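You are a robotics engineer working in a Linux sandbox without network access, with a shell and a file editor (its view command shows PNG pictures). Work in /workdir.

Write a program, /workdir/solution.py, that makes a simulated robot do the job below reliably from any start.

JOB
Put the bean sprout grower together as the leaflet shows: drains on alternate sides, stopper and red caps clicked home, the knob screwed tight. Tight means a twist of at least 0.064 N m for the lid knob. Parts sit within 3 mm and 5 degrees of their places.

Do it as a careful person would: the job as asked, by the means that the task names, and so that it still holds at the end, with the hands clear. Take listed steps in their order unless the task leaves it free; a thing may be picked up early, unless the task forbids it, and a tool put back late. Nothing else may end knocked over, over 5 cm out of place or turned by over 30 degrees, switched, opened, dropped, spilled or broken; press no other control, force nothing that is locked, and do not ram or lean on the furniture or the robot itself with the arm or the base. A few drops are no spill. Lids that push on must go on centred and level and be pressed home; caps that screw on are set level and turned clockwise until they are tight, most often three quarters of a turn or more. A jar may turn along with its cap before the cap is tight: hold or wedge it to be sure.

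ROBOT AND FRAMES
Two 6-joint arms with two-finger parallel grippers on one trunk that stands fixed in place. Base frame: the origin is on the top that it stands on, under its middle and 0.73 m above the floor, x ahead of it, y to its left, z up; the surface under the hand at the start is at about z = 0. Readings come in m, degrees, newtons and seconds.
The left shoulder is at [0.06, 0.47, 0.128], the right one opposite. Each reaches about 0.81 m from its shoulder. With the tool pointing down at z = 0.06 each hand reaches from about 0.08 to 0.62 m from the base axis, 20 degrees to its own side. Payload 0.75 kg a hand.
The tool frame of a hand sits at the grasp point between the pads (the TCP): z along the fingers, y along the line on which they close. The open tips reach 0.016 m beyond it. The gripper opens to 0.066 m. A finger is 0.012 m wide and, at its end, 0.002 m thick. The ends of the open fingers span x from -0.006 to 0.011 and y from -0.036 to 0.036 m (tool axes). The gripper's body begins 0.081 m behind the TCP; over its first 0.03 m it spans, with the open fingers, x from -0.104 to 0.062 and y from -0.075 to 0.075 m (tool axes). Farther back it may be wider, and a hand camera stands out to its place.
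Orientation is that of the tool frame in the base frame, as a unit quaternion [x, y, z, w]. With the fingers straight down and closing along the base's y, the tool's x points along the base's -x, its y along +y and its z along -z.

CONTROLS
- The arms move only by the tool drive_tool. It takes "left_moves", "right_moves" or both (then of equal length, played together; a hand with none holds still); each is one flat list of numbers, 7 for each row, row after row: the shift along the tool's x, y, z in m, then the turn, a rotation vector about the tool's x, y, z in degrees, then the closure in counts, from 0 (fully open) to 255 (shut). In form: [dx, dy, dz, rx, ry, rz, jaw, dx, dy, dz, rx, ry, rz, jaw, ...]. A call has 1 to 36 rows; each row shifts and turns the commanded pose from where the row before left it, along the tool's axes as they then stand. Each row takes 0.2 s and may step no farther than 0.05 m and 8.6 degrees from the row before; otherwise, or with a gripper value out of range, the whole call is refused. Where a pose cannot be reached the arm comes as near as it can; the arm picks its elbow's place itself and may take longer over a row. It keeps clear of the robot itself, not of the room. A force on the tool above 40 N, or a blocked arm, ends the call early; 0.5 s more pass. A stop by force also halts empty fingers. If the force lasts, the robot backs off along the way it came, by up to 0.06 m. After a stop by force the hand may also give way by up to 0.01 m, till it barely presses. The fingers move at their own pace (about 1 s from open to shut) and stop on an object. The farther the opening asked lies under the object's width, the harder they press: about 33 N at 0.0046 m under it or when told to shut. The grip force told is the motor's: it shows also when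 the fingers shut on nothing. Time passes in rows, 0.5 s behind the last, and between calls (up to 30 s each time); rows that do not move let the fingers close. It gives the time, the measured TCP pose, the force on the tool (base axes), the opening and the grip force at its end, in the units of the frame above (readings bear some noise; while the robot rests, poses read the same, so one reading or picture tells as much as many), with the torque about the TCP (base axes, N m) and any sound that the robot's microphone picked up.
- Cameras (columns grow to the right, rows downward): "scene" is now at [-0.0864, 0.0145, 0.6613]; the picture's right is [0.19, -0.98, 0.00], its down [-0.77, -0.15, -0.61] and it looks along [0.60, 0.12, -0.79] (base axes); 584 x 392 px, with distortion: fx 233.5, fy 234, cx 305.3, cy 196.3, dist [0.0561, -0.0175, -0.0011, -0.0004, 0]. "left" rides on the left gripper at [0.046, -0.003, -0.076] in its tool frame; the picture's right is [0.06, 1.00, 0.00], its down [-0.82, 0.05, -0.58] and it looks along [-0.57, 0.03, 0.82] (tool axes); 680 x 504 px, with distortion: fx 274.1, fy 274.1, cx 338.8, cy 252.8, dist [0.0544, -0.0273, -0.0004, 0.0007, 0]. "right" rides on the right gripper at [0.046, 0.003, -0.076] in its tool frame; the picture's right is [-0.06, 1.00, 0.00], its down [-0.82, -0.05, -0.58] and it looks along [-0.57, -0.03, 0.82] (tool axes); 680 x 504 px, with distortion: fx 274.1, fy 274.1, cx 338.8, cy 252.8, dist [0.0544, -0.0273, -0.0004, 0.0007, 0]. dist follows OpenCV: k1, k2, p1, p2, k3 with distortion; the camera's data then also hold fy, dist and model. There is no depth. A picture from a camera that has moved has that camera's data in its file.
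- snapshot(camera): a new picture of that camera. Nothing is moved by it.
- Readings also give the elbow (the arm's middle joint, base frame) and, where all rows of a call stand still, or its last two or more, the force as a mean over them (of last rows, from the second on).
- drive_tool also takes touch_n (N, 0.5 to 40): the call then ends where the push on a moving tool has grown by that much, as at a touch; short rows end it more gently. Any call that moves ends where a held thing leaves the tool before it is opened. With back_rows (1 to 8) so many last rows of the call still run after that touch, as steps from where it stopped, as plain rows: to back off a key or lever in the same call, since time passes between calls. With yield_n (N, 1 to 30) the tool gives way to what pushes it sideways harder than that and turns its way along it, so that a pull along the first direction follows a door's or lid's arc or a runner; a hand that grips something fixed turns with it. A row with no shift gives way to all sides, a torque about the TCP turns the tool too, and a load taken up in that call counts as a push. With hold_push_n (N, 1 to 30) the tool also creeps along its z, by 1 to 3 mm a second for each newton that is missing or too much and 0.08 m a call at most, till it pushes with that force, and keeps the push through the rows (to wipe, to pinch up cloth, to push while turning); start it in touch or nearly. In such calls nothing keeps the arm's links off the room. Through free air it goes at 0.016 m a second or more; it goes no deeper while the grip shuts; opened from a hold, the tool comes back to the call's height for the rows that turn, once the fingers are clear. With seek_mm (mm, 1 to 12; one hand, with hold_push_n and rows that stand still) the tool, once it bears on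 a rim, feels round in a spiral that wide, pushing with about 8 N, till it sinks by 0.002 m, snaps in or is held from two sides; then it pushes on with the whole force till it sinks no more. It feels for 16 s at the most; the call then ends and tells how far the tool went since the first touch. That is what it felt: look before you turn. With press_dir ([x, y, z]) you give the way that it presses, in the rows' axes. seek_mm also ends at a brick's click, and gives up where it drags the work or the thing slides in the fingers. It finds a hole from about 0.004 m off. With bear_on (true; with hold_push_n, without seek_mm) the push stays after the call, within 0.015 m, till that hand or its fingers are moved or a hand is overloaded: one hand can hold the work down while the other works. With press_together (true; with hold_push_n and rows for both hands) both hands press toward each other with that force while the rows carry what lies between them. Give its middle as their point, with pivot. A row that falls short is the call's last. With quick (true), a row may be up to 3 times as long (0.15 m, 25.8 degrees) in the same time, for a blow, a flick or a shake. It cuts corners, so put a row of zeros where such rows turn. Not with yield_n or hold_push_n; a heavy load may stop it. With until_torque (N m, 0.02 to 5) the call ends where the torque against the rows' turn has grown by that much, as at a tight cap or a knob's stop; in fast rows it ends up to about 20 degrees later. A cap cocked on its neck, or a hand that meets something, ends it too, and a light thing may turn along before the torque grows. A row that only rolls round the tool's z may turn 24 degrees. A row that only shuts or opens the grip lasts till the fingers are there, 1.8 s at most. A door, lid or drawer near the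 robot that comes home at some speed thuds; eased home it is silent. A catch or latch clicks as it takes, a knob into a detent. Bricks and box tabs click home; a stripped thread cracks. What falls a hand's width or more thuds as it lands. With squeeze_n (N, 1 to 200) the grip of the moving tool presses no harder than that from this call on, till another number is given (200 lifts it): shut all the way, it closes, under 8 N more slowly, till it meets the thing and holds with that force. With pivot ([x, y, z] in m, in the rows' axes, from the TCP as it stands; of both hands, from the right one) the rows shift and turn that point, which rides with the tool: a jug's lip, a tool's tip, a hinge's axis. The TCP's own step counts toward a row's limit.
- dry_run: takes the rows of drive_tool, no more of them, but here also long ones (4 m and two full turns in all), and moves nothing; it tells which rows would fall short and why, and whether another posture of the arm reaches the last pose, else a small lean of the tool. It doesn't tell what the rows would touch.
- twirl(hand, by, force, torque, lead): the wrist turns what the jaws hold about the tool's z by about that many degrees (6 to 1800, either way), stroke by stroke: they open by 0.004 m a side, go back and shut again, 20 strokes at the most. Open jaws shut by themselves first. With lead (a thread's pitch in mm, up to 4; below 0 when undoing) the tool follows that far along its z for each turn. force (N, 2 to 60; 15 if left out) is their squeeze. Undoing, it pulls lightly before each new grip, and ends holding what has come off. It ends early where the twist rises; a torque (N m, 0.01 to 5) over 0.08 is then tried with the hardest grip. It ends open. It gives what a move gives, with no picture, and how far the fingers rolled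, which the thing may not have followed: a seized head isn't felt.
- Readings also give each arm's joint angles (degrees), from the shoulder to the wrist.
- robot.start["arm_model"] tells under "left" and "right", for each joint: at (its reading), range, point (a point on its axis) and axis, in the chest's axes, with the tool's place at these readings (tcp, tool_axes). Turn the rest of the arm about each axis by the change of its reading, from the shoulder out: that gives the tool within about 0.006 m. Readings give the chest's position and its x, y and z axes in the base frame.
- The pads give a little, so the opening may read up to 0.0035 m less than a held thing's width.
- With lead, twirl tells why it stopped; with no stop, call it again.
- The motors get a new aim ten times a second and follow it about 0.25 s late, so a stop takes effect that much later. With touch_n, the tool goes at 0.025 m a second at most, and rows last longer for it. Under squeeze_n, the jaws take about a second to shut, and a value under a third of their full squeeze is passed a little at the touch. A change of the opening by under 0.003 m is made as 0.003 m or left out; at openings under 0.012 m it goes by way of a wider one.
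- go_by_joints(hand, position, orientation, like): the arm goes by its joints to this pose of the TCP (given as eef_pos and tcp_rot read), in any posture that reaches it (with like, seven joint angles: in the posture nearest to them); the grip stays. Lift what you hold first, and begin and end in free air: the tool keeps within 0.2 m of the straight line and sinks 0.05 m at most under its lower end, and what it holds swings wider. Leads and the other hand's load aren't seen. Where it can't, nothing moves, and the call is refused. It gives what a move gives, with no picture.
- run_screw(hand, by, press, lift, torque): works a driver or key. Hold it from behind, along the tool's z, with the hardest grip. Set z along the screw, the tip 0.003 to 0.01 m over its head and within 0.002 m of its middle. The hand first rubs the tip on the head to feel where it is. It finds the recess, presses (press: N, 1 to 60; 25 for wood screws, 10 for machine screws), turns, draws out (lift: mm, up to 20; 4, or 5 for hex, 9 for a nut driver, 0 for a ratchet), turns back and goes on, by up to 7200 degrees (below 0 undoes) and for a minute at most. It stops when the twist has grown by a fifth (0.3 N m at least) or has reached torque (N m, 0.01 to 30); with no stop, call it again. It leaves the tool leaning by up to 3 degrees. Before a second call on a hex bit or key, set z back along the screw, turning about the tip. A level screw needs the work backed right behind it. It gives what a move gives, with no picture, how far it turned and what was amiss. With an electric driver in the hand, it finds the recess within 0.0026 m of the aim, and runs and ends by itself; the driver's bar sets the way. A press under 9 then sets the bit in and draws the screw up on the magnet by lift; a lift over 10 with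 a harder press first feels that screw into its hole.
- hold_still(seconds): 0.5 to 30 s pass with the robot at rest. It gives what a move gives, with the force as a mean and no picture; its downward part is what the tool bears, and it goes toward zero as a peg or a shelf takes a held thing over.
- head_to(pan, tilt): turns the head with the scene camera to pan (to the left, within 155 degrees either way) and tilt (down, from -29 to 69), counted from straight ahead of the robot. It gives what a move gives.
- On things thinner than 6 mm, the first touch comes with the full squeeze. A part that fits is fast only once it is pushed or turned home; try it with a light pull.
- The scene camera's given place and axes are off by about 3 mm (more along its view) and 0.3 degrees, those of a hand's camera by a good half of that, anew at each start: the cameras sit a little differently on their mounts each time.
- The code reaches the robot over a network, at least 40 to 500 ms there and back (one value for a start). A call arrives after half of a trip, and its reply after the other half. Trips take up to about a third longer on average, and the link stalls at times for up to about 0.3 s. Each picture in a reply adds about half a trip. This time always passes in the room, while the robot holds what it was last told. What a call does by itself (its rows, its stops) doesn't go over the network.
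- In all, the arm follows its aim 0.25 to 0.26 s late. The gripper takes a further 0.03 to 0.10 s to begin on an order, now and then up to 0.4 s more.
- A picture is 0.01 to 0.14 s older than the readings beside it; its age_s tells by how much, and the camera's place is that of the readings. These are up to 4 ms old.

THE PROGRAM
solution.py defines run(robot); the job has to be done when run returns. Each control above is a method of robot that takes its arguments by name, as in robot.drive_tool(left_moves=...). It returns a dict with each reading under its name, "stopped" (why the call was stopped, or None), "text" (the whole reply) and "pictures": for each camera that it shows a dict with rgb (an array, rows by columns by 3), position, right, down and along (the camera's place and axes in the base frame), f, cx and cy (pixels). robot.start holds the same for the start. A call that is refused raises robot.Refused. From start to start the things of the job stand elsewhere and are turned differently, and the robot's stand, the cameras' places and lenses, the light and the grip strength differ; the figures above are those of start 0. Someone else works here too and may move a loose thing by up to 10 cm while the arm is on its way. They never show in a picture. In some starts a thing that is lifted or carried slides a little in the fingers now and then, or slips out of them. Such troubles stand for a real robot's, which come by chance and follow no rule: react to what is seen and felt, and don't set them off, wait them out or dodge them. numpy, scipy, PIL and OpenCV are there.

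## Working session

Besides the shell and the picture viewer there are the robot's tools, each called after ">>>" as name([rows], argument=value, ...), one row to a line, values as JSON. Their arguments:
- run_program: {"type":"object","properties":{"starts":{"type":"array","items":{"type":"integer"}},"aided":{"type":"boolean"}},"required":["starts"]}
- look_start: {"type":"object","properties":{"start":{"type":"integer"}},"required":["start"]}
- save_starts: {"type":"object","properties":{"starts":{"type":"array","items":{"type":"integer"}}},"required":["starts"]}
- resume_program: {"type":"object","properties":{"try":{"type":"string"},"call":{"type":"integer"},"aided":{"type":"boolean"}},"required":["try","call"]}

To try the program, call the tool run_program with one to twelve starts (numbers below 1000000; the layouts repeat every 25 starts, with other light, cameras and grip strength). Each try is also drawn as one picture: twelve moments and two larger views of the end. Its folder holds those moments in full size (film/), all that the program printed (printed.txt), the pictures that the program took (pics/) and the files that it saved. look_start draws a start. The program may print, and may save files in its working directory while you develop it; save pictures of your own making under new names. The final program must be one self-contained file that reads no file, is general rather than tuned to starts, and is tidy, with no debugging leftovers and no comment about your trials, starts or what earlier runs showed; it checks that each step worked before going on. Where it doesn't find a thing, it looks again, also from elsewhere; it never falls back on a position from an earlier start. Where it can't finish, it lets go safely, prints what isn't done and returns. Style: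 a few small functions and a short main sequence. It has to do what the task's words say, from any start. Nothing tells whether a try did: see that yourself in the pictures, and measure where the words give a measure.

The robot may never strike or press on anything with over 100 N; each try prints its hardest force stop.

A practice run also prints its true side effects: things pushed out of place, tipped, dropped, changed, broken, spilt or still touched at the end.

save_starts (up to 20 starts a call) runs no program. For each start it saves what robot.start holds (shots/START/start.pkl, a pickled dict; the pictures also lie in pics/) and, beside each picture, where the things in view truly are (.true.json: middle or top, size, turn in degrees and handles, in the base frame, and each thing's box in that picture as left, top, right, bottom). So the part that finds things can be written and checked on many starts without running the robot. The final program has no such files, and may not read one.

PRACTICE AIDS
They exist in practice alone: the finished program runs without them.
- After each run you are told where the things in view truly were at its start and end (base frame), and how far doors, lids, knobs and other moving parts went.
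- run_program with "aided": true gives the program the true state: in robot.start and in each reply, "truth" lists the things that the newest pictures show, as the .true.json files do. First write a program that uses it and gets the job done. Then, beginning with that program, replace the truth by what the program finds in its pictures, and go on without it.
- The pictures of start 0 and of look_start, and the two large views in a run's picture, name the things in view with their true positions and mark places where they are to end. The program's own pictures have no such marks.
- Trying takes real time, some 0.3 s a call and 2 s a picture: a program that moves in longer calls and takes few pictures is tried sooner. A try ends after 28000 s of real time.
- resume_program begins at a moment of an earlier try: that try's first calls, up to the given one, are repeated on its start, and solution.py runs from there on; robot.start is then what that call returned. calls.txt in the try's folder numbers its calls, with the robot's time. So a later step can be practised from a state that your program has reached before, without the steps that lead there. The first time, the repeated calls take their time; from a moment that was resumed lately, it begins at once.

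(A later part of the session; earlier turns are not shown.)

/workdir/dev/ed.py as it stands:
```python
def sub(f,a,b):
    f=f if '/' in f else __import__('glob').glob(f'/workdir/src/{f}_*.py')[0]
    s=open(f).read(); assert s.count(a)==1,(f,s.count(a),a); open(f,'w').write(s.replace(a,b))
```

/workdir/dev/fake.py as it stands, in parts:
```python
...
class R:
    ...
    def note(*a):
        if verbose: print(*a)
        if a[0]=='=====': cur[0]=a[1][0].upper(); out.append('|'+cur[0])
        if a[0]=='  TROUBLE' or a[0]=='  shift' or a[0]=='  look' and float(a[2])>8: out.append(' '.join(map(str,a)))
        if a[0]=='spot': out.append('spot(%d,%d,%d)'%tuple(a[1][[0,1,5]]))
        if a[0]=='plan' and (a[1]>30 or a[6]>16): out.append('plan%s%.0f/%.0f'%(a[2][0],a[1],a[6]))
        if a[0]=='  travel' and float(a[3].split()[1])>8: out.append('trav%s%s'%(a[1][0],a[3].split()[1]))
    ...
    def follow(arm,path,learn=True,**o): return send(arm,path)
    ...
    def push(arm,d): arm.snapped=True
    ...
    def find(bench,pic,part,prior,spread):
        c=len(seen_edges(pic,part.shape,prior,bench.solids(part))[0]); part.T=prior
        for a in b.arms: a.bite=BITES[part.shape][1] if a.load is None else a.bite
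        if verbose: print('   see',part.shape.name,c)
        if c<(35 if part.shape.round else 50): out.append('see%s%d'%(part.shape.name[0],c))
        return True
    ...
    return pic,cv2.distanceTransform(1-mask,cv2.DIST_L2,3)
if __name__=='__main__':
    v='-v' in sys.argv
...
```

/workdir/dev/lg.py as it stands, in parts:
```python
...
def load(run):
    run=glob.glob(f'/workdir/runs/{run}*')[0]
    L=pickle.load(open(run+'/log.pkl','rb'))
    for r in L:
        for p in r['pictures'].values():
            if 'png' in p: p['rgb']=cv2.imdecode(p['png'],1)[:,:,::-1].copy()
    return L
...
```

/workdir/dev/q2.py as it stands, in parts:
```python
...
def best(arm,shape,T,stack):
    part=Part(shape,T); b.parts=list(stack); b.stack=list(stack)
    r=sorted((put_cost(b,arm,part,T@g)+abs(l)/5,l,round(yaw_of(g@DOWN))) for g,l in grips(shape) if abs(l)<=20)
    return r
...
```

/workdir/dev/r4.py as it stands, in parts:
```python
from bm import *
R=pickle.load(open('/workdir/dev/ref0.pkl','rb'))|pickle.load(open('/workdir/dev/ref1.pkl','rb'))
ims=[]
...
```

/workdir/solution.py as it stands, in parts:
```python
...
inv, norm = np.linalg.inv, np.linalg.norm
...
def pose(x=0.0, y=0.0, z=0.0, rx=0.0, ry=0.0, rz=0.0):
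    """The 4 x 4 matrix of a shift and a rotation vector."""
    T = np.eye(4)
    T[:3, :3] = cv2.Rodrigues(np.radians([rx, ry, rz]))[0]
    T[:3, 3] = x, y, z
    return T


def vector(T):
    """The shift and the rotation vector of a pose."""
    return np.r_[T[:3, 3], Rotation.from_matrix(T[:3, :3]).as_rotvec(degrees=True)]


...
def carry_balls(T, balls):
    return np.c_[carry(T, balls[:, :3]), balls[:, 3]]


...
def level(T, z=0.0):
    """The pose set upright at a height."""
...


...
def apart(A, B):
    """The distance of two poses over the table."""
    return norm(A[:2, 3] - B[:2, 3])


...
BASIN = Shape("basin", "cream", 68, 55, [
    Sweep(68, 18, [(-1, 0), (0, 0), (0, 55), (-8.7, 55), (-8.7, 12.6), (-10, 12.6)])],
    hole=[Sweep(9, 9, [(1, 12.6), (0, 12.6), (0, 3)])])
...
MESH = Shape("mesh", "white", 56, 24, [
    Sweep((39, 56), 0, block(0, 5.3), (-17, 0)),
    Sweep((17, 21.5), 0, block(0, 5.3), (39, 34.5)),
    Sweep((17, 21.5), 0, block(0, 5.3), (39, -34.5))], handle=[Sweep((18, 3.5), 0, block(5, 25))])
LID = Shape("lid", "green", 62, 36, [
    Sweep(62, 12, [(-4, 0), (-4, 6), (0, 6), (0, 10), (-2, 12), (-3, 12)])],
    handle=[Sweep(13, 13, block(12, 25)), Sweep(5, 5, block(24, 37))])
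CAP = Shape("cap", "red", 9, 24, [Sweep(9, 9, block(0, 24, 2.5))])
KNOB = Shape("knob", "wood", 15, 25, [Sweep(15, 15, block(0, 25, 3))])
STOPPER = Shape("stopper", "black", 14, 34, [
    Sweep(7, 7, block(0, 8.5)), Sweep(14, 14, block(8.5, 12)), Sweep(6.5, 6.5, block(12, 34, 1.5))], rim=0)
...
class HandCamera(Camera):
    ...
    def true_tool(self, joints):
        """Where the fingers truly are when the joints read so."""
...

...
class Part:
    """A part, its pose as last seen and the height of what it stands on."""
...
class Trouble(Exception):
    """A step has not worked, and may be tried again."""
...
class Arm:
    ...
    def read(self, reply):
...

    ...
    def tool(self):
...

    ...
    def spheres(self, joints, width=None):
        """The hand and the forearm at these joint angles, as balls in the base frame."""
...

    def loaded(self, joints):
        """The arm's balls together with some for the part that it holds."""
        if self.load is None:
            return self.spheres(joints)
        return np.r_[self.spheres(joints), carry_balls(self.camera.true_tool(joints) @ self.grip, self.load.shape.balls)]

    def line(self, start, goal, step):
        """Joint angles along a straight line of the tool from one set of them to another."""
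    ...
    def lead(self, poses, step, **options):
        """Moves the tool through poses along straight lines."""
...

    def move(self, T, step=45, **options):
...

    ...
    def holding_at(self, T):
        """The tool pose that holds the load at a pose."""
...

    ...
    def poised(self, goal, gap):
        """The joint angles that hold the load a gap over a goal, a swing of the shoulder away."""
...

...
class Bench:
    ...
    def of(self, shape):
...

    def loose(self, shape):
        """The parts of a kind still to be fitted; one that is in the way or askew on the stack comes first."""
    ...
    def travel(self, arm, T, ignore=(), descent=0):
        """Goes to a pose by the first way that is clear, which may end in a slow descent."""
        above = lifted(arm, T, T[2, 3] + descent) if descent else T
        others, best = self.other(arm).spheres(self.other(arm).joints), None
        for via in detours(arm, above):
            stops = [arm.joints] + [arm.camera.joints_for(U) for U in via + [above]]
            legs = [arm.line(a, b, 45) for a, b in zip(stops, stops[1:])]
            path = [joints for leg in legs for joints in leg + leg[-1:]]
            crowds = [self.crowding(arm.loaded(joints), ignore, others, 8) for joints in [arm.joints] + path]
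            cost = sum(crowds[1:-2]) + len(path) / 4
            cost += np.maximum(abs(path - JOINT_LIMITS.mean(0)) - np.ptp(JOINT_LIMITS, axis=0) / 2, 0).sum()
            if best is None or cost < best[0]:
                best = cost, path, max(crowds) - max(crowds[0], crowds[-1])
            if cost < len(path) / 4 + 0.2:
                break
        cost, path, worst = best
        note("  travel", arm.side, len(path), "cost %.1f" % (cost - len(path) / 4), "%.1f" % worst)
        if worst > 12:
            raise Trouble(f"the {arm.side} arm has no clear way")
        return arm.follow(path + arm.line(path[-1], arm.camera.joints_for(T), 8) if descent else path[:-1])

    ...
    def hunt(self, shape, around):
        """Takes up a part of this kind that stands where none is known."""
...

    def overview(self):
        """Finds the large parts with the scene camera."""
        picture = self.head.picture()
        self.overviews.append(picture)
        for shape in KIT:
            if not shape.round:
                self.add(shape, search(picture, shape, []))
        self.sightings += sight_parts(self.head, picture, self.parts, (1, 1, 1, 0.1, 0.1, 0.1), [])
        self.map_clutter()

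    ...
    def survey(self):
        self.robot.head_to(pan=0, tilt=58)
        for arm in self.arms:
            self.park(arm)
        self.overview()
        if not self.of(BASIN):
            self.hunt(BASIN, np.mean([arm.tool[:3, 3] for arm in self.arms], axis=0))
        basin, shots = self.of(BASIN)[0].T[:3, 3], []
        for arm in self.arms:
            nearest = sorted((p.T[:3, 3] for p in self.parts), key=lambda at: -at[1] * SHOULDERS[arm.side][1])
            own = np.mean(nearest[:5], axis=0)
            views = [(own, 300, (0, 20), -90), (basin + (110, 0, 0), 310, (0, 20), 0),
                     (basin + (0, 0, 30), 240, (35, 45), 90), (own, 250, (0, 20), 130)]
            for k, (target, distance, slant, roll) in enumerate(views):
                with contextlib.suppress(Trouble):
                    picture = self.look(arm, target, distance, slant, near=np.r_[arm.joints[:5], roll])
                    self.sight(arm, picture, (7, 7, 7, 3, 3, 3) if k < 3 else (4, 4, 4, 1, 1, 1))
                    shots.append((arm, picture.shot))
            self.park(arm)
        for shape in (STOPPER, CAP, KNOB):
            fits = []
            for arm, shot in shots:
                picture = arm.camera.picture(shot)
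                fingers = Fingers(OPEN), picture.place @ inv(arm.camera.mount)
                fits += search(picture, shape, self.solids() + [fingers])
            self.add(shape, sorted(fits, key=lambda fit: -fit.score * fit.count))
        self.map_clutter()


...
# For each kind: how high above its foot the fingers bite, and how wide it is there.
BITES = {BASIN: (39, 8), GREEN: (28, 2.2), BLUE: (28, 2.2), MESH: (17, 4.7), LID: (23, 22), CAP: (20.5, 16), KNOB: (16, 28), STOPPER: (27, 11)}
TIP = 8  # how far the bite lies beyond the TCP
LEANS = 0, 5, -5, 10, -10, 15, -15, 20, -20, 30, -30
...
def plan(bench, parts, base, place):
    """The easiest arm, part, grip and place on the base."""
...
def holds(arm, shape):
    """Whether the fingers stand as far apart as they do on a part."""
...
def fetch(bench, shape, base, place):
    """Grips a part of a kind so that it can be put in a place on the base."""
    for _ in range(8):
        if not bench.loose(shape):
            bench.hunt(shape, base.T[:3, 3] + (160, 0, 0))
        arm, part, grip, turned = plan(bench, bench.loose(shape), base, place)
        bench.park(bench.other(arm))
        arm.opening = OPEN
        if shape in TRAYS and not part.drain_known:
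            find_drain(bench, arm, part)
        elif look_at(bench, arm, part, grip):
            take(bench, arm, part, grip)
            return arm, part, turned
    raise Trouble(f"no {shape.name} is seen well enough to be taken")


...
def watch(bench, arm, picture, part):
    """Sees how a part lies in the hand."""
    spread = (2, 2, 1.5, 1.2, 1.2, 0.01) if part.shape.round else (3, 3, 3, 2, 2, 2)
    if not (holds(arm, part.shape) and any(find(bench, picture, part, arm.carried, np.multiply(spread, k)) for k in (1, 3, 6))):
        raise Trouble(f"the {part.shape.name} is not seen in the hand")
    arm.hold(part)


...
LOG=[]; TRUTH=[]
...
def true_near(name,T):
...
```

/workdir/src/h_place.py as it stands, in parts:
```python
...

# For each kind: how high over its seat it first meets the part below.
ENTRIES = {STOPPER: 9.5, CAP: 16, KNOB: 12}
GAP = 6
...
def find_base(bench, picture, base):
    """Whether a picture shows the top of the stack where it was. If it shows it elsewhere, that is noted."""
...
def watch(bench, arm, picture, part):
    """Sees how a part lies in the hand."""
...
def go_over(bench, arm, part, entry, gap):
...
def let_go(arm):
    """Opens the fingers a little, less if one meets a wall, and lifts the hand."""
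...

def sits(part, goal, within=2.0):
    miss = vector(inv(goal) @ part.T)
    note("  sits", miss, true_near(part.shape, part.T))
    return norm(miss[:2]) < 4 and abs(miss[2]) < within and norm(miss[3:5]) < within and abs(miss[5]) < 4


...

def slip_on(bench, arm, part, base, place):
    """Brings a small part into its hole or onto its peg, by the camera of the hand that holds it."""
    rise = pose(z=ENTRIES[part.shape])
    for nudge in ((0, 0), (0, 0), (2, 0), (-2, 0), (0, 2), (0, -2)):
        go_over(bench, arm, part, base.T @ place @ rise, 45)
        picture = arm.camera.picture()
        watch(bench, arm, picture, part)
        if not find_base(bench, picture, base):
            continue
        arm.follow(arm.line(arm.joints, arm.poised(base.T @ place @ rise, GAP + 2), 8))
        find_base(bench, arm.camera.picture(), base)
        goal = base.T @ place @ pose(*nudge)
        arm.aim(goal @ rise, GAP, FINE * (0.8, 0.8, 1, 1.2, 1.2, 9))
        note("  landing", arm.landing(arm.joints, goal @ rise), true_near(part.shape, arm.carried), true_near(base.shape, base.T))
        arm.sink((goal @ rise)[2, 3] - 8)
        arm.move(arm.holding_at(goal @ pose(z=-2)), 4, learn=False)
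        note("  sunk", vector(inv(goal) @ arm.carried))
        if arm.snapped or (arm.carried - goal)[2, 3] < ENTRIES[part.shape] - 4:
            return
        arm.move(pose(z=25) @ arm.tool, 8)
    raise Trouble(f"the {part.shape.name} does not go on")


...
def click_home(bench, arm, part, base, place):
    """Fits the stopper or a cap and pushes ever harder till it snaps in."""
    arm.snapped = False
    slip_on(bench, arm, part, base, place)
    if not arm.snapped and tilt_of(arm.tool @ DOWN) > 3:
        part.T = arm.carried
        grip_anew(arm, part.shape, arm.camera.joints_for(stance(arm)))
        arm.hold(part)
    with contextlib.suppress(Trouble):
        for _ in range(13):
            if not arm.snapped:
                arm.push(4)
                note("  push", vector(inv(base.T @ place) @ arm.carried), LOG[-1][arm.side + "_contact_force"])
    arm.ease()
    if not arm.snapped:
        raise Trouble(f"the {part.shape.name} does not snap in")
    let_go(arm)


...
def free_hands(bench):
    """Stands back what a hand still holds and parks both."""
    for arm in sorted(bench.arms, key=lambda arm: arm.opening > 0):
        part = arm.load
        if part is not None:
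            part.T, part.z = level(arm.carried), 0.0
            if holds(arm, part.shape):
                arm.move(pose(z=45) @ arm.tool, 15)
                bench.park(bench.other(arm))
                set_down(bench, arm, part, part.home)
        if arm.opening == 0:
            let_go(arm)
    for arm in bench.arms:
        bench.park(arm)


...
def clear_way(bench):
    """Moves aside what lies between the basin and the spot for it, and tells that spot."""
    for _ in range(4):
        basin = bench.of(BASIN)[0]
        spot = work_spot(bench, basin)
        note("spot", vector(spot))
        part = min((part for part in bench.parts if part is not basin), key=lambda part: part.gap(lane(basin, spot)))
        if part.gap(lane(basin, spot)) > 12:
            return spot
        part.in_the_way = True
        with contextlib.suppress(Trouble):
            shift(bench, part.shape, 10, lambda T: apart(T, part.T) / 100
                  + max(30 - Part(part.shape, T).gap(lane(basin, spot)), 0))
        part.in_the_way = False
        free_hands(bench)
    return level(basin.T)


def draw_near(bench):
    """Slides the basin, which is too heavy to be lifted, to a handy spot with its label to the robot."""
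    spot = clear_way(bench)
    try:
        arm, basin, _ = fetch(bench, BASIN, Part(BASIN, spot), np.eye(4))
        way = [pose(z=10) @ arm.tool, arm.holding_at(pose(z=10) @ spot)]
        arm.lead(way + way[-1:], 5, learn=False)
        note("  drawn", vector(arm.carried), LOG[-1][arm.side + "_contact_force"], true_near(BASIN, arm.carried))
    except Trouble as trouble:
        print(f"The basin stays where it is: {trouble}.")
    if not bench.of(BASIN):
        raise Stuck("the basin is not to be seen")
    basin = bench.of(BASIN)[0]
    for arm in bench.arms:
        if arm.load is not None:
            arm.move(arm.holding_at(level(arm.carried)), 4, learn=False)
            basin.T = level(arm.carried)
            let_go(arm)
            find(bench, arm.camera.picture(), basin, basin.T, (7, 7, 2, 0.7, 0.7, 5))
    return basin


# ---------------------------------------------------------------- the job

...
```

```bash
cd /workdir; cp -r src dev/src_bak7; cd dev; cat > /tmp/e.py <<'E'
import sys; sys.path.insert(0,'/workdir/dev')
from ed import sub
sub('h','''# For each kind: how high over its seat it first meets the part below.
ENTRIES = {STOPPER: 9.5, CAP: 16, KNOB: 12}''','''# For each kind: how high over its seat it first meets the part below, and under which height it is on.
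ENTRIES = {STOPPER: (9.5, 5.5), CAP: (16, 5), KNOB: (12, 8)}''')
sub('h','''def sits(part, goal, within=2.0):
    miss = vector(inv(goal) @ part.T)
    note("  sits", miss, true_near(part.shape, part.T))
    return norm(miss[:2]) < 4 and abs(miss[2]) < within and norm(miss[3:5]) < within and abs(miss[5]) < 4
''','''def sits(part, goal):
    """Whether a part is seen at its goal, as nearly as a picture can tell."""
    miss = vector(inv(goal) @ part.T)
    note("  sits", miss, true_near(part.shape, part.T))
    slack = 2 * (part.shape is MESH)
    return norm(miss[:2]) < 4 + slack and abs(miss[2]) < 2.3 + slack and norm(miss[3:5]) < 2 and abs(miss[5]) < 4
''')
sub('h','''    rise = pose(z=ENTRIES[part.shape])
    for nudge in ((0, 0), (0, 0), (2, 0), (-2, 0), (0, 2), (0, -2)):
        go_over(bench, arm, part, base.T @ place @ rise, 45)
        picture = arm.camera.picture()
        watch(bench, arm, picture, part)
        if not find_base(bench, picture, base):
            continue
        arm.follow(arm.line(arm.joints, arm.poised(base.T @ place @ rise, GAP + 2), 8))
        find_base(bench, arm.camera.picture(), base)
        goal = base.T @ place @ pose(*nudge)
''','''    entry, on = ENTRIES[part.shape]
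    rise = pose(z=entry)
    for _ in range(2):
        come_close(bench, arm, part, base, place @ rise)
        goal = base.T @ place
''')
sub('h','''        if arm.snapped or (arm.carried - goal)[2, 3] < ENTRIES[part.shape] - 4:''','''        if arm.snapped or (arm.carried - goal)[2, 3] < on:''')
sub('h','''def slip_on(bench, arm, part, base, place):
    """Brings a small part into its hole or onto its peg, by the camera of the hand that holds it."""
''','''def come_close(bench, arm, part, base, entry):
    """Holds a small part just over its entry on the base, by the camera of the hand that holds it."""
    for _ in range(3):
        go_over(bench, arm, part, base.T @ entry, 45)
        picture = arm.camera.picture()
        watch(bench, arm, picture, part)
        if find_base(bench, picture, base):
            arm.follow(arm.line(arm.joints, arm.poised(base.T @ entry, GAP + 2), 8))
            return find_base(bench, arm.camera.picture(), base)
    raise Trouble("the stack is not seen well")


def slip_on(bench, arm, part, base, place):
    """Brings a small part into its hole or onto its peg."""
''')
sub('h','''            if not arm.snapped:
                arm.push(4)''','''            if not arm.snapped and apart(arm.carried, base.T @ place) < 7:
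                arm.push(4)''')
sub('h','''            if holds(arm, part.shape):
                arm.move(pose(z=45)''','''            if holds(arm, part.shape) and part.shape is not BASIN:
                arm.move(pose(z=45)''')
s=open('/workdir/src/h_place.py').read()
a=s.index('def draw_near'); b=s.index('# ---------------------------------------------------------------- the job')
s=s[:a]+'''def slide_basin(bench, spot):
    """Slides the basin, which is too heavy to be lifted, to a spot. True if it is then seen there."""
    arm, basin, _ = fetch(bench, BASIN, Part(BASIN, spot), np.eye(4))
    way = [pose(z=10) @ arm.tool, arm.holding_at(pose(z=10) @ spot)]
    arm.lead(way + way[-1:], 5, learn=False)
    note("  drawn", vector(arm.carried), LOG[-1][arm.side + "_contact_force"], true_near(BASIN, arm.carried))
    arm.move(arm.holding_at(level(arm.carried)), 4, learn=False)
    basin.T = level(arm.carried)
    let_go(arm)
    return find(bench, arm.camera.picture(), basin, basin.T, (7, 7, 2, 0.7, 0.7, 5)) and apart(basin.T, spot) < 30


def draw_near(bench):
    """Brings the basin to a handy spot, with its label to the robot. If that fails, it is used where it is."""
    for _ in range(3):
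        try:
            if slide_basin(bench, clear_way(bench)):
                break
        except Trouble as trouble:
            print(f"Trying again: {trouble}.")
            note("  TROUBLE", trouble, bench.robot.n)
            free_hands(bench)
    return bench.seek(BASIN)[0]


'''+s[b:]
open('/workdir/src/h_place.py','w').write(s)
sub('h','''        basin = bench.of(BASIN)[0]
        spot = work_spot''','''        basin = bench.seek(BASIN)[0]
        spot = work_spot''')
sub('g','''        if not bench.loose(shape):
            bench.hunt(shape, base.T[:3, 3] + (160, 0, 0))
        arm, part, grip, turned = plan(bench, bench.loose(shape), base, place)''','''        arm, part, grip, turned = plan(bench, bench.seek(shape), base, place)''')
sub('f','''        if not self.of(BASIN):
            self.hunt(BASIN, np.mean([arm.tool[:3, 3] for arm in self.arms], axis=0))
        basin, shots = self.of(BASIN)[0].T[:3, 3], []''','''        basin, shots = self.seek(BASIN)[0].T[:3, 3], []''')
sub('f','''    def overview(self):''','''    def seek(self, shape):
        """The loose parts of a kind; if none is known, the table is searched from its middle outward."""
        if not self.loose(shape):
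            self.hunt(shape, np.array([350, 0, 0]))
        return self.loose(shape)

    def overview(self):''')
E
python3 /tmp/e.py; cat > build.py <<'E'
import glob,sys,re
def src(extra=()):
    return ''.join(open(f).read() for f in sorted(glob.glob('/workdir/src/?_*.py'))+list(extra))
if __name__=='__main__':
    s=src(sys.argv[1:]).rstrip()+'\n'
    if not sys.argv[1:]:
        s=re.sub(r'(?m)^ *note\(.*\n','',s)
        s=re.sub(r'\n+(# -{20,})',r'\n\n\n\1',s); s=re.sub(r'(# -{20,}.*)\n+',r'\1\n\n',s)
    compile(s,'solution.py','exec'); open('/workdir/solution.py','w').write(s); print(len(s.split('\n')),'lines')
E
python3 build.py; grep -n "note\|LOG\|true_near" ../solution.py; awk 'length>120{print FILENAME": "FNR": "length}' ../solution.py; (time python3 fake.py 0 7 8 2>&1 | tail -5)
```

```text
1627 lines
1278:    """Whether a picture shows the top of the stack where it was. If it shows it elsewhere, that is noted."""
../solution.py: 741: 121
../solution.py: 1115: 143
../solution.py: 1296: 128
0 spot(200,-18,-89) |S |G |M seem28 |C |G |M seem46 |C |G |M seem21 |C |B |C |L |K planr21/30 rows 2106 cpu 10s
7 spot(200,-48,-89) |S |G |M seem29 |C |G |M seem46 |C |G |M planr48/15 seem45 |C |B |C |L |K rows 2180 cpu 9s
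8 spot(200,12,-92) |S planl21/20 |G |M seem49 |C |G |M seem39 |C |G |M seem13 |C |B |C |L |K rows 2199 cpu 8s
real	0m28.435s
user	0m28.254s
sys	0m0.148s
```

```bash
cd /workdir; sed -n '741p;1115p;1296p' solution.py; cat > /tmp/e.py <<'E'
import sys; sys.path.insert(0,'/workdir/dev')
from ed import sub
sub('g','''BLUE: (28, 2.2), MESH: (17, 4.7), LID: (23, 22), CAP:''','''BLUE: (28, 2.2), MESH: (17, 4.7), LID: (23, 22),
         CAP:''')
sub('e','''        return np.r_[self.spheres(joints), carry_balls(self.camera.true_tool(joints) @ self.grip, self.load.shape.balls)]''','''        T = self.camera.true_tool(joints) @ self.grip
        return np.r_[self.spheres(joints), carry_balls(T, self.load.shape.balls)]''')
sub('h','''    if not (holds(arm, part.shape) and any(find(bench, picture, part, arm.carried, np.multiply(spread, k)) for k in (1, 3, 6))):
''','''    seen = any(find(bench, picture, part, arm.carried, np.multiply(spread, k)) for k in (1, 3, 6))
    if not (seen and holds(arm, part.shape)):
''')
sub('f','''        cost, path, worst = best
        note("  travel", arm.side, len(path), "cost %.1f" % (cost - len(path) / 4), "%.1f" % worst)''','''        _, path, worst = best
        note("  travel", arm.side, len(path), "cost %.1f" % (best[0] - len(path) / 4), "%.1f" % worst)''')
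E
python3 /tmp/e.py; cd dev; python3 build.py; awk 'length>120{print FILENAME": "FNR": "length}' ../solution.py; python3 fake.py 3 | tail -1
```

```text
        return np.r_[self.spheres(joints), carry_balls(self.camera.true_tool(joints) @ self.grip, self.load.shape.balls)]
BITES = {BASIN: (39, 8), GREEN: (28, 2.2), BLUE: (28, 2.2), MESH: (17, 4.7), LID: (23, 22), CAP: (20.5, 16), KNOB: (16, 28), STOPPER: (27, 11)}
    if not (holds(arm, part.shape) and any(find(bench, picture, part, arm.carried, np.multiply(spread, k)) for k in (1, 3, 6))):
1630 lines
3 spot(200,-24,-89) |S |G |M seem29 |C |G |M seem46 |C |G |M seem49 |C |B |C |L |K seel45 rows 2141 cpu 12s
```

>>> run_program(starts=[300,301,302,303,304,305,306,307,308,309,310,311])

```text
start 300: the program ran to its end; ended at 801 s after 436 calls; force stops 0; side effects: gr mesh is still touched; picture: runs/026_start300/film.png
truly, at the start (base frame, m): drip basin middle [0.264, -0.008, 0.028], turned -86.0 degrees; sprouting tray middle [0.189, 0.164, 0.022], turned -70.0 degrees; seed mesh middle [0.253, -0.172, 0.012], turned -84.0 degrees; sprouting tray middle [0.236, 0.35, 0.022], turned -78.0 degrees; seed mesh middle [0.215, -0.328, 0.012], turned -100.0 degrees; sprouting tray middle [0.481, 0.169, 0.022], turned -84.0 degrees; seed mesh middle [0.449, -0.164, 0.012], turned -96.0 degrees; watering tray middle [0.478, 0.35, 0.022], turned -109.0 degrees; grower lid middle [0.432, -0.32, 0.018], turned -100.0 degrees; basin stopper middle [0.355, 0.094, 0.017], turned -95.0 degrees; siphon cap middle [0.415, -0.072, 0.012], turned -76.0 degrees; siphon cap middle [0.362, -0.028, 0.012], turned -97.0 degrees; siphon cap middle [0.419, -0.015, 0.012], turned -110.0 degrees; siphon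 cap middle [0.438, 0.061, 0.012], turned -103.0 degrees; lid knob middle [0.517, 0.02, 0.013], turned -87.0 degrees; sprout grower leaflet middle [0.678, -0.001, 0.133], turned -95.0 degrees
truly, at the end (base frame, m): drip basin middle [0.206, -0.013, 0.028], turned -86.0 degrees; sprouting tray middle [0.205, -0.012, 0.071], turned -86.0 degrees; seed mesh middle [0.205, -0.012, 0.069], turned -86.0 degrees; sprouting tray middle [0.236, 0.35, 0.022], turned -78.0 degrees; seed mesh middle [0.215, -0.328, 0.012], turned -100.0 degrees; sprouting tray middle [0.411, 0.015, 0.022], turned -70.0 degrees; seed mesh middle [0.243, -0.378, 0.285], turned 47.0 degrees; watering tray middle [0.478, 0.35, 0.022], turned -109.0 degrees; grower lid middle [0.432, -0.32, 0.018], turned -100.0 degrees; siphon cap middle [0.423, -0.019, 0.02], turned -51.0 degrees; siphon cap middle [0.326, -0.041, 0.009], turned -75.0 degrees; siphon cap middle [0.458, 0.116, 0.009], turned 179.0 degrees; siphon cap middle [0.208, -0.048, 0.069], turned -101.0 degrees; lid knob middle [0.517, 0.02, 0.013], turned -87.0 degrees; mung bean tin middle [0.342, 0.51, 0.067], turned -90.0 degrees; rinsing jug middle [0.351, -0.51, 0.06], turned -90.0 degrees
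Trying again: the cap does not go on.
Trying again: no cap is seen well enough to be taken.
Trying again: no cap is seen well enough to be taken.
Trying again: the cap is not in the fingers.
Trying again: the stack is not seen well.
Trying again: the stack is not seen well.
Giving up: the cap is not in its place. Not fitted: 1 x lid, 1 x blue tray, 1 x mesh, 1 x green tray, 3 x cap, 1 x knob.

start 301: the program ran to its end; ended at 694 s after 425 calls; force stops 0; side effects: none; picture: runs/026_start301/film.png
truly, at the start (base frame, m): drip basin middle [0.267, -0.052, 0.028], turned -69.0 degrees; sprouting tray middle [0.268, 0.129, 0.022], turned -91.0 degrees; seed mesh middle [0.251, -0.219, 0.012], turned -85.0 degrees; sprouting tray middle [0.191, 0.279, 0.022], turned -100.0 degrees; seed mesh middle [0.204, -0.358, 0.012], turned -94.0 degrees; sprouting tray middle [0.411, 0.124, 0.022], turned -88.0 degrees; seed mesh middle [0.417, -0.23, 0.012], turned -71.0 degrees; watering tray middle [0.389, 0.296, 0.022], turned -93.0 degrees; grower lid middle [0.448, -0.406, 0.018], turned -92.0 degrees; basin stopper middle [0.477, 0.001, 0.017], turned -67.0 degrees; siphon cap middle [0.421, 0.029, 0.012], turned -68.0 degrees; siphon cap middle [0.426, -0.016, 0.012], turned -89.0 degrees; siphon cap middle [0.386, -0.077, 0.012], turned -75.0 degrees; siphon cap middle [0.471, -0.096, 0.012], turned -79.0 degrees; lid knob middle [0.474, -0.053, 0.013], turned -93.0 degrees; mung bean tin middle [0.342, 0.46, 0.067], turned -90.0 degrees
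truly, at the end (base frame, m): drip basin middle [0.208, -0.031, 0.028], turned -92.0 degrees; sprouting tray middle [0.209, -0.031, 0.071], turned -92.0 degrees; sprouting tray middle [0.209, -0.03, 0.109], turned 88.0 degrees; sprouting tray middle [0.209, -0.03, 0.147], turned -93.0 degrees; watering tray middle [0.209, -0.029, 0.185], turned 87.0 degrees; grower lid middle [0.21, -0.029, 0.219], turned -93.0 degrees; lid knob middle [0.21, -0.029, 0.238], turned -65.0 degrees; mung bean tin middle [0.342, 0.46, 0.067], turned -90.0 degrees; rinsing jug middle [0.351, -0.56, 0.06], turned -90.0 degrees
The grower is put together.

start 302: the program ran to its end; ended at 739 s after 428 calls; force stops 0; side effects: none; picture: runs/026_start302/film.png
truly, at the start (base frame, m): drip basin middle [0.246, 0.01, 0.028], turned -84.0 degrees; sprouting tray middle [0.239, 0.173, 0.022], turned -98.0 degrees; seed mesh middle [0.254, -0.164, 0.012], turned -83.0 degrees; sprouting tray middle [0.253, 0.345, 0.022], turned -102.0 degrees; seed mesh middle [0.221, -0.337, 0.012], turned -77.0 degrees; sprouting tray middle [0.402, 0.176, 0.022], turned -79.0 degrees; seed mesh middle [0.415, -0.161, 0.012], turned -80.0 degrees; watering tray middle [0.435, 0.349, 0.022], turned -77.0 degrees; grower lid middle [0.425, -0.325, 0.018], turned -108.0 degrees; basin stopper middle [0.356, 0.054, 0.017], turned -63.0 degrees; siphon cap middle [0.353, -0.016, 0.012], turned -73.0 degrees; siphon cap middle [0.402, 0.057, 0.012], turned -104.0 degrees; siphon cap middle [0.367, -0.056, 0.012], turned -59.0 degrees; siphon cap middle [0.456, 0.039, 0.012], turned -119.0 degrees; lid knob middle [0.453, -0.013, 0.013], turned -78.0 degrees; mung bean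 tin middle [0.342, 0.51, 0.067], turned -90.0 degrees
truly, at the end (base frame, m): drip basin middle [0.202, -0.015, 0.028], turned -90.0 degrees; sprouting tray middle [0.202, -0.015, 0.071], turned -90.0 degrees; sprouting tray middle [0.202, -0.014, 0.109], turned 90.0 degrees; sprouting tray middle [0.202, -0.014, 0.147], turned -90.0 degrees; watering tray middle [0.202, -0.013, 0.185], turned 90.0 degrees; grower lid middle [0.202, -0.013, 0.219], turned -90.0 degrees; lid knob middle [0.202, -0.013, 0.238], turned 10.0 degrees; mung bean tin middle [0.342, 0.51, 0.067], turned -90.0 degrees; rinsing jug middle [0.351, -0.51, 0.06], turned -90.0 degrees
Trying again: the green tray is not in the fingers.
The grower is put together.

start 303: the program ran to its end; ended at 736 s after 431 calls; force stops 0; side effects: none; picture: runs/026_start303/film.png
truly, at the start (base frame, m): drip basin middle [0.242, -0.061, 0.028], turned -102.0 degrees; sprouting tray middle [0.217, 0.129, 0.022], turned -94.0 degrees; seed mesh middle [0.22, -0.231, 0.012], turned -88.0 degrees; sprouting tray middle [0.161, 0.293, 0.022], turned -82.0 degrees; seed mesh middle [0.073, -0.245, 0.012], turned -90.0 degrees; sprouting tray middle [0.398, 0.135, 0.022], turned -88.0 degrees; seed mesh middle [0.373, -0.224, 0.012], turned -96.0 degrees; watering tray middle [0.332, 0.305, 0.022], turned -84.0 degrees; grower lid middle [0.367, -0.391, 0.018], turned -123.0 degrees; basin stopper middle [0.424, 0.015, 0.017], turned -69.0 degrees; siphon cap middle [0.378, 0.033, 0.012], turned -74.0 degrees; siphon cap middle [0.358, -0.036, 0.012], turned -100.0 degrees; siphon cap middle [0.351, -0.092, 0.012], turned -71.0 degrees; siphon cap middle [0.443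, -0.129, 0.012], turned -92.0 degrees; lid knob middle [0.44, -0.047, 0.013], turned -51.0 degrees; rinsing jug middle [0.301, -0.56, 0.06], turned -90.0 degrees
truly, at the end (base frame, m): drip basin middle [0.209, -0.031, 0.028], turned -92.0 degrees; sprouting tray middle [0.209, -0.031, 0.071], turned -92.0 degrees; sprouting tray middle [0.209, -0.03, 0.147], turned -93.0 degrees; sprouting tray middle [0.209, -0.03, 0.109], turned 88.0 degrees; watering tray middle [0.209, -0.029, 0.185], turned 87.0 degrees; grower lid middle [0.209, -0.028, 0.219], turned -92.0 degrees; lid knob middle [0.209, -0.028, 0.238], turned -25.0 degrees; mung bean tin middle [0.292, 0.46, 0.067], turned -90.0 degrees; rinsing jug middle [0.301, -0.56, 0.06], turned -90.0 degrees
The grower is put together.

start 304: the program ran to its end; ended at 712 s after 328 calls; force stops 0; side effects: none; picture: runs/026_start304/film.png
truly, at the start (base frame, m): drip basin middle [0.257, 0.0, 0.028], turned -108.0 degrees; sprouting tray middle [0.187, 0.179, 0.022], turned -90.0 degrees; seed mesh middle [0.27, -0.165, 0.012], turned -94.0 degrees; sprouting tray middle [0.255, 0.33, 0.022], turned -85.0 degrees; seed mesh middle [0.312, -0.321, 0.012], turned -109.0 degrees; sprouting tray middle [0.428, 0.169, 0.022], turned -87.0 degrees; seed mesh middle [0.42, -0.16, 0.012], turned -84.0 degrees; watering tray middle [0.42, 0.341, 0.022], turned -88.0 degrees; grower lid middle [0.494, -0.341, 0.018], turned -59.0 degrees; basin stopper middle [0.461, 0.04, 0.017], turned -87.0 degrees; siphon cap middle [0.33, 0.142, 0.012], turned -114.0 degrees; siphon cap middle [0.376, 0.021, 0.012], turned -68.0 degrees; siphon cap middle [0.388, -0.041, 0.012],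 turned -85.0 degrees; siphon cap middle [0.464, -0.059, 0.012], turned -75.0 degrees; lid knob middle [0.465, -0.011, 0.013], turned -101.0 degrees; sprout grower leaflet middle [0.657, 0.026, 0.133], turned -88.0 degrees
truly, at the end (base frame, m): drip basin middle [0.206, -0.012, 0.028], turned -88.0 degrees; sprouting tray middle [0.206, -0.011, 0.071], turned -89.0 degrees; seed mesh middle [0.207, -0.011, 0.069], turned -88.0 degrees; sprouting tray middle [0.255, 0.33, 0.022], turned -85.0 degrees; seed mesh middle [0.449, -0.098, 0.032], turned 74.0 degrees; sprouting tray middle [0.449, -0.098, 0.034], turned 74.0 degrees; seed mesh middle [0.417, -0.166, 0.012], turned -84.0 degrees; watering tray middle [0.42, 0.341, 0.022], turned -88.0 degrees; grower lid middle [0.494, -0.341, 0.018], turned -59.0 degrees; siphon cap middle [0.207, -0.047, 0.069], turned 172.0 degrees; siphon cap middle [0.378, 0.079, 0.012], turned -67.0 degrees; siphon cap middle [0.388, -0.041, 0.012], turned -85.0 degrees; siphon cap middle [0.472, -0.057, 0.024], turned -61.0 degrees; lid knob middle [0.465, -0.011, 0.013], turned -101.0 degrees; mung bean tin middle [0.342, 0.51, 0.067], turned -90.0 degrees; rinsing jug middle [0.351, -0.51, 0.06], turned -90.0 degrees
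Trying again: the cap does not go on.
Trying again: the stack is not seen well.
Trying again: the stack is not seen well.
Trying again: the stack is not seen well.
Trying again: the stack is not seen well.
Trying again: the stack is not seen well.
Giving up: the cap is not in its place. Not fitted: 1 x lid, 1 x blue tray, 1 x mesh, 1 x green tray, 3 x cap, 1 x knob.

start 305: the program ran to its end; ended at 765 s after 419 calls; force stops 0; side effects: none; picture: runs/026_start305/film.png
truly, at the start (base frame, m): drip basin middle [0.29, 0.005, 0.028], turned -92.0 degrees; sprouting tray middle [0.232, 0.164, 0.022], turned -79.0 degrees; seed mesh middle [0.251, -0.153, 0.012], turned -108.0 degrees; sprouting tray middle [0.263, 0.347, 0.022], turned -94.0 degrees; seed mesh middle [0.169, -0.314, 0.012], turned -87.0 degrees; sprouting tray middle [0.43, 0.186, 0.022], turned -87.0 degrees; seed mesh middle [0.452, -0.168, 0.012], turned -86.0 degrees; watering tray middle [0.484, 0.344, 0.022], turned -77.0 degrees; grower lid middle [0.413, -0.325, 0.018], turned -73.0 degrees; basin stopper middle [0.457, 0.059, 0.017], turned -103.0 degrees; siphon cap middle [0.405, 0.068, 0.012], turned -94.0 degrees; siphon cap middle [0.405, 0.012, 0.012], turned -79.0 degrees; siphon cap middle [0.347, -0.152, 0.012], turned -93.0 degrees; siphon cap middle [0.396, -0.029, 0.012], turned -73.0 degrees; lid knob middle [0.469, -0.013, 0.013], turned -93.0 degrees; sprout grower leaflet middle [0.685, -0.086, 0.133], turned -87.0 degrees
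truly, at the end (base frame, m): drip basin middle [0.189, -0.002, 0.028], turned -94.0 degrees; sprouting tray middle [0.189, -0.002, 0.071], turned -95.0 degrees; sprouting tray middle [0.189, -0.002, 0.109], turned 85.0 degrees; sprouting tray middle [0.189, -0.003, 0.147], turned -95.0 degrees; watering tray middle [0.189, -0.003, 0.185], turned 85.0 degrees; grower lid middle [0.189, -0.004, 0.219], turned -95.0 degrees; lid knob middle [0.189, -0.004, 0.238], turned -38.0 degrees; mung bean tin middle [0.342, 0.51, 0.067], turned -90.0 degrees; rinsing jug middle [0.351, -0.51, 0.06], turned -90.0 degrees
The grower is put together.

start 306: the program ran to its end; ended at 762 s after 411 calls; force stops 0; side effects: none; picture: runs/026_start306/film.png
truly, at the start (base frame, m): drip basin middle [0.267, -0.021, 0.028], turned -91.0 degrees; sprouting tray middle [0.179, 0.154, 0.022], turned -116.0 degrees; seed mesh middle [0.254, -0.175, 0.012], turned -89.0 degrees; sprouting tray middle [0.24, 0.341, 0.022], turned -76.0 degrees; seed mesh middle [0.194, -0.34, 0.012], turned -91.0 degrees; sprouting tray middle [0.388, 0.152, 0.022], turned -94.0 degrees; seed mesh middle [0.425, -0.156, 0.012], turned -78.0 degrees; watering tray middle [0.421, 0.326, 0.022], turned -59.0 degrees; grower lid middle [0.44, -0.334, 0.018], turned -76.0 degrees; basin stopper middle [0.486, 0.062, 0.017], turned -92.0 degrees; siphon cap middle [0.429, 0.053, 0.012], turned -63.0 degrees; siphon cap middle [0.373, -0.039, 0.012], turned -88.0 degrees; siphon cap middle [0.362, 0.022, 0.012], turned -92.0 degrees; siphon cap middle [0.422, -0.018, 0.012], turned -102.0 degrees; lid knob middle [0.47, 0.002, 0.013], turned -108.0 degrees; mung bean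 tin middle [0.342, 0.51, 0.067], turned -90.0 degrees
truly, at the end (base frame, m): drip basin middle [0.203, -0.027, 0.028], turned -93.0 degrees; sprouting tray middle [0.203, -0.027, 0.071], turned -93.0 degrees; sprouting tray middle [0.203, -0.027, 0.109], turned 86.0 degrees; sprouting tray middle [0.203, -0.027, 0.147], turned -95.0 degrees; watering tray middle [0.203, -0.026, 0.185], turned 85.0 degrees; grower lid middle [0.203, -0.026, 0.219], turned -95.0 degrees; lid knob middle [0.203, -0.026, 0.238], turned -54.0 degrees; mung bean tin middle [0.342, 0.51, 0.067], turned -90.0 degrees; rinsing jug middle [0.351, -0.51, 0.06], turned -90.0 degrees
The grower is put together.

start 307: the program ran to its end; ended at 848 s after 505 calls; force stops 3, the hardest at 40 N; side effects: none; picture: runs/026_start307/film.png
truly, at the start (base frame, m): drip basin middle [0.246, -0.066, 0.028], turned -91.0 degrees; sprouting tray middle [0.173, 0.113, 0.022], turned -103.0 degrees; seed mesh middle [0.239, -0.219, 0.012], turned -81.0 degrees; sprouting tray middle [0.23, 0.298, 0.022], turned -80.0 degrees; seed mesh middle [0.214, -0.397, 0.012], turned -66.0 degrees; sprouting tray middle [0.446, 0.126, 0.022], turned -89.0 degrees; seed mesh middle [0.422, -0.242, 0.012], turned -88.0 degrees; watering tray middle [0.458, 0.304, 0.022], turned -99.0 degrees; grower lid middle [0.407, -0.384, 0.018], turned -91.0 degrees; basin stopper middle [0.497, -0.032, 0.017], turned -84.0 degrees; siphon cap middle [0.44, 0.001, 0.012], turned -77.0 degrees; siphon cap middle [0.449, -0.051, 0.012], turned -119.0 degrees; siphon cap middle [0.413, -0.044, 0.012], turned -91.0 degrees; siphon cap middle [0.462, -0.096, 0.012], turned -85.0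 degrees; lid knob middle [0.352, -0.053, 0.013], turned -66.0 degrees; sprout grower leaflet middle [0.659, -0.176, 0.133], turned -98.0 degrees
truly, at the end (base frame, m): drip basin middle [0.211, -0.041, 0.028], turned -90.0 degrees; sprouting tray middle [0.211, -0.041, 0.071], turned -91.0 degrees; seed mesh middle [0.413, -0.029, 0.012], turned -155.0 degrees; sprouting tray middle [0.211, -0.041, 0.109], turned 88.0 degrees; sprouting tray middle [0.211, -0.041, 0.147], turned -92.0 degrees; watering tray middle [0.211, -0.041, 0.185], turned 87.0 degrees; grower lid middle [0.211, -0.041, 0.219], turned -94.0 degrees; lid knob middle [0.211, -0.041, 0.238], turned -161.0 degrees; mung bean tin middle [0.342, 0.46, 0.067], turned -90.0 degrees; rinsing jug middle [0.351, -0.56, 0.06], turned -90.0 degrees
Trying again: the right arm has not got there.
Trying again: the knob is not in the fingers.
Trying again: the knob is not in the fingers.
Trying again: the right arm has not got there.
Trying again: the right arm has not got there.
The grower is put together.

start 308: the program ran to its end; ended at 740 s after 453 calls; force stops 0; side effects: none; picture: runs/026_start308/film.png
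truly, at the start (base frame, m): drip basin middle [0.257, 0.02, 0.028], turned -92.0 degrees; sprouting tray middle [0.229, 0.175, 0.022], turned -84.0 degrees; seed mesh middle [0.206, -0.157, 0.012], turned -62.0 degrees; sprouting tray middle [0.261, 0.354, 0.022], turned -95.0 degrees; seed mesh middle [0.216, -0.323, 0.012], turned -72.0 degrees; sprouting tray middle [0.437, 0.178, 0.022], turned -95.0 degrees; seed mesh middle [0.385, -0.148, 0.012], turned -94.0 degrees; watering tray middle [0.465, 0.352, 0.022], turned -110.0 degrees; grower lid middle [0.433, -0.332, 0.018], turned -90.0 degrees; basin stopper middle [0.509, 0.004, 0.017], turned -99.0 degrees; siphon cap middle [0.342, 0.132, 0.012], turned -73.0 degrees; siphon cap middle [0.365, -0.059, 0.012], turned -91.0 degrees; siphon cap middle [0.445, 0.044, 0.012], turned -81.0 degrees; siphon cap middle [0.482, -0.094, 0.012], turned -84.0 degrees; lid knob middle [0.359, -0.005, 0.013], turned -85.0 degrees; sprout grower leaflet middle [0.649, -0.099, 0.133], turned -92.0 degrees
truly, at the end (base frame, m): drip basin middle [0.214, 0.011, 0.028], turned -90.0 degrees; sprouting tray middle [0.214, 0.01, 0.071], turned -90.0 degrees; sprouting tray middle [0.214, 0.01, 0.109], turned 91.0 degrees; sprouting tray middle [0.214, 0.01, 0.147], turned -89.0 degrees; watering tray middle [0.215, 0.01, 0.185], turned 91.0 degrees; grower lid middle [0.215, 0.009, 0.219], turned -89.0 degrees; lid knob middle [0.215, 0.009, 0.238], turned -39.0 degrees; mung bean tin middle [0.342, 0.51, 0.067], turned -90.0 degrees; rinsing jug middle [0.351, -0.51, 0.06], turned -90.0 degrees
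Trying again: the mesh is not in the fingers.
The grower is put together.

start 309: the program ran to its end; ended at 735 s after 411 calls; force stops 0; side effects: none; picture: runs/026_start309/film.png
truly, at the start (base frame, m): drip basin middle [0.268, 0.002, 0.028], turned -77.0 degrees; sprouting tray middle [0.21, 0.176, 0.022], turned -94.0 degrees; seed mesh middle [0.233, -0.155, 0.012], turned -89.0 degrees; sprouting tray middle [0.256, 0.356, 0.022], turned -84.0 degrees; seed mesh middle [0.213, -0.323, 0.012], turned -60.0 degrees; sprouting tray middle [0.449, 0.154, 0.022], turned -94.0 degrees; seed mesh middle [0.44, -0.169, 0.012], turned -94.0 degrees; watering tray middle [0.442, 0.304, 0.022], turned -94.0 degrees; grower lid middle [0.493, -0.317, 0.018], turned -90.0 degrees; basin stopper middle [0.464, 0.042, 0.017], turned -90.0 degrees; siphon cap middle [0.332, 0.15, 0.012], turned -65.0 degrees; siphon cap middle [0.452, -0.01, 0.012], turned -107.0 degrees; siphon cap middle [0.423, 0.046, 0.012], turned -75.0 degrees; siphon cap middle [0.413, -0.047, 0.012], turned -72.0 degrees; lid knob middle [0.5, -0.01, 0.013], turned -93.0 degrees; mung bean tin middle [0.342, 0.51, 0.067], turned -90.0 degrees
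truly, at the end (base frame, m): drip basin middle [0.208, 0.01, 0.028], turned -75.0 degrees; sprouting tray middle [0.208, 0.01, 0.071], turned -75.0 degrees; sprouting tray middle [0.209, 0.011, 0.147], turned -75.0 degrees; sprouting tray middle [0.209, 0.011, 0.109], turned 105.0 degrees; watering tray middle [0.21, 0.011, 0.185], turned 105.0 degrees; grower lid middle [0.21, 0.01, 0.219], turned -75.0 degrees; lid knob middle [0.21, 0.01, 0.238], turned 177.0 degrees; mung bean tin middle [0.342, 0.51, 0.067], turned -90.0 degrees; rinsing jug middle [0.351, -0.51, 0.06], turned -90.0 degrees
The grower is put together.

start 310: the program ran to its end; ended at 1164 s after 535 calls; force stops 0; side effects: none; picture: runs/026_start310/film.png
truly, at the start (base frame, m): drip basin middle [0.279, -0.051, 0.028], turned -102.0 degrees; sprouting tray middle [0.204, 0.128, 0.022], turned -97.0 degrees; seed mesh middle [0.191, -0.223, 0.012], turned -80.0 degrees; sprouting tray middle [0.201, 0.291, 0.022], turned -99.0 degrees; seed mesh middle [0.237, -0.396, 0.012], turned -83.0 degrees; sprouting tray middle [0.388, 0.12, 0.022], turned -82.0 degrees; seed mesh middle [0.388, -0.235, 0.012], turned -116.0 degrees; watering tray middle [0.499, 0.29, 0.022], turned -110.0 degrees; grower lid middle [0.463, -0.405, 0.018], turned -73.0 degrees; basin stopper middle [0.482, 0.009, 0.017], turned -70.0 degrees; siphon cap middle [0.438, 0.018, 0.012], turned -92.0 degrees; siphon cap middle [0.418, -0.033, 0.012], turned -79.0 degrees; siphon cap middle [0.388, 0.004, 0.012], turned -100.0 degrees; siphon cap middle [0.409, -0.095, 0.012], turned -101.0 degrees; lid knob middle [0.475, -0.065, 0.013], turned -87.0 degrees; sprout grower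 leaflet middle [0.646, -0.047, 0.133], turned -96.0 degrees
truly, at the end (base frame, m): drip basin middle [0.204, -0.034, 0.028], turned -104.0 degrees; sprouting tray middle [0.205, -0.033, 0.071], turned -105.0 degrees; sprouting tray middle [0.205, -0.033, 0.147], turned -106.0 degrees; seed mesh middle [0.054, -0.116, 0.012], turned 146.0 degrees; sprouting tray middle [0.205, -0.033, 0.109], turned 75.0 degrees; watering tray middle [0.205, -0.033, 0.185], turned 74.0 degrees; grower lid middle [0.204, -0.034, 0.219], turned -107.0 degrees; lid knob middle [0.204, -0.034, 0.238], turned -69.0 degrees; mung bean tin middle [0.342, 0.46, 0.067], turned -90.0 degrees; rinsing jug middle [0.351, -0.56, 0.06], turned -90.0 degrees
Trying again: the mesh is not in the fingers.
Trying again: the stack is not seen well.
Trying again: the green tray is not seen in the hand.
Trying again: the stack is not seen well.
The grower is put together.

start 311: the program ran to its end; ended at 779 s after 423 calls; force stops 0; side effects: none; picture: runs/026_start311/film.png
truly, at the start (base frame, m): drip basin middle [0.244, -0.008, 0.028], turned -91.0 degrees; sprouting tray middle [0.19, 0.155, 0.022], turned -102.0 degrees; seed mesh middle [0.231, -0.169, 0.012], turned -113.0 degrees; sprouting tray middle [0.239, 0.348, 0.022], turned -67.0 degrees; seed mesh middle [0.222, -0.35, 0.012], turned -103.0 degrees; sprouting tray middle [0.397, 0.181, 0.022], turned -91.0 degrees; seed mesh middle [0.394, -0.152, 0.012], turned -93.0 degrees; watering tray middle [0.509, 0.332, 0.022], turned -90.0 degrees; grower lid middle [0.406, -0.323, 0.018], turned -85.0 degrees; basin stopper middle [0.448, 0.051, 0.017], turned -91.0 degrees; siphon cap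 middle [0.459, -0.014, 0.012], turned -68.0 degrees; siphon cap middle [0.339, -0.053, 0.012], turned -82.0 degrees; siphon cap middle [0.382, -0.055, 0.012], turned -77.0 degrees; siphon cap middle [0.46, -0.064, 0.012], turned -73.0 degrees; lid knob middle [0.357, 0.046, 0.013], turned -121.0 degrees; sprout grower leaflet middle [0.649, -0.059, 0.133], turned -81.0 degrees
truly, at the end (base frame, m): drip basin middle [0.205, -0.005, 0.028], turned -89.0 degrees; sprouting tray middle [0.205, -0.006, 0.071], turned -89.0 degrees; sprouting tray middle [0.206, -0.006, 0.109], turned 92.0 degrees; sprouting tray middle [0.206, -0.007, 0.147], turned -88.0 degrees; watering tray middle [0.206, -0.007, 0.185], turned 92.0 degrees; grower lid middle [0.206, -0.008, 0.219], turned -88.0 degrees; lid knob middle [0.206, -0.008, 0.238], turned -150.0 degrees; mung bean tin middle [0.342, 0.51, 0.067], turned -90.0 degrees; rinsing jug middle [0.351, -0.51, 0.06], turned -90.0 degrees
The grower is put together.
```

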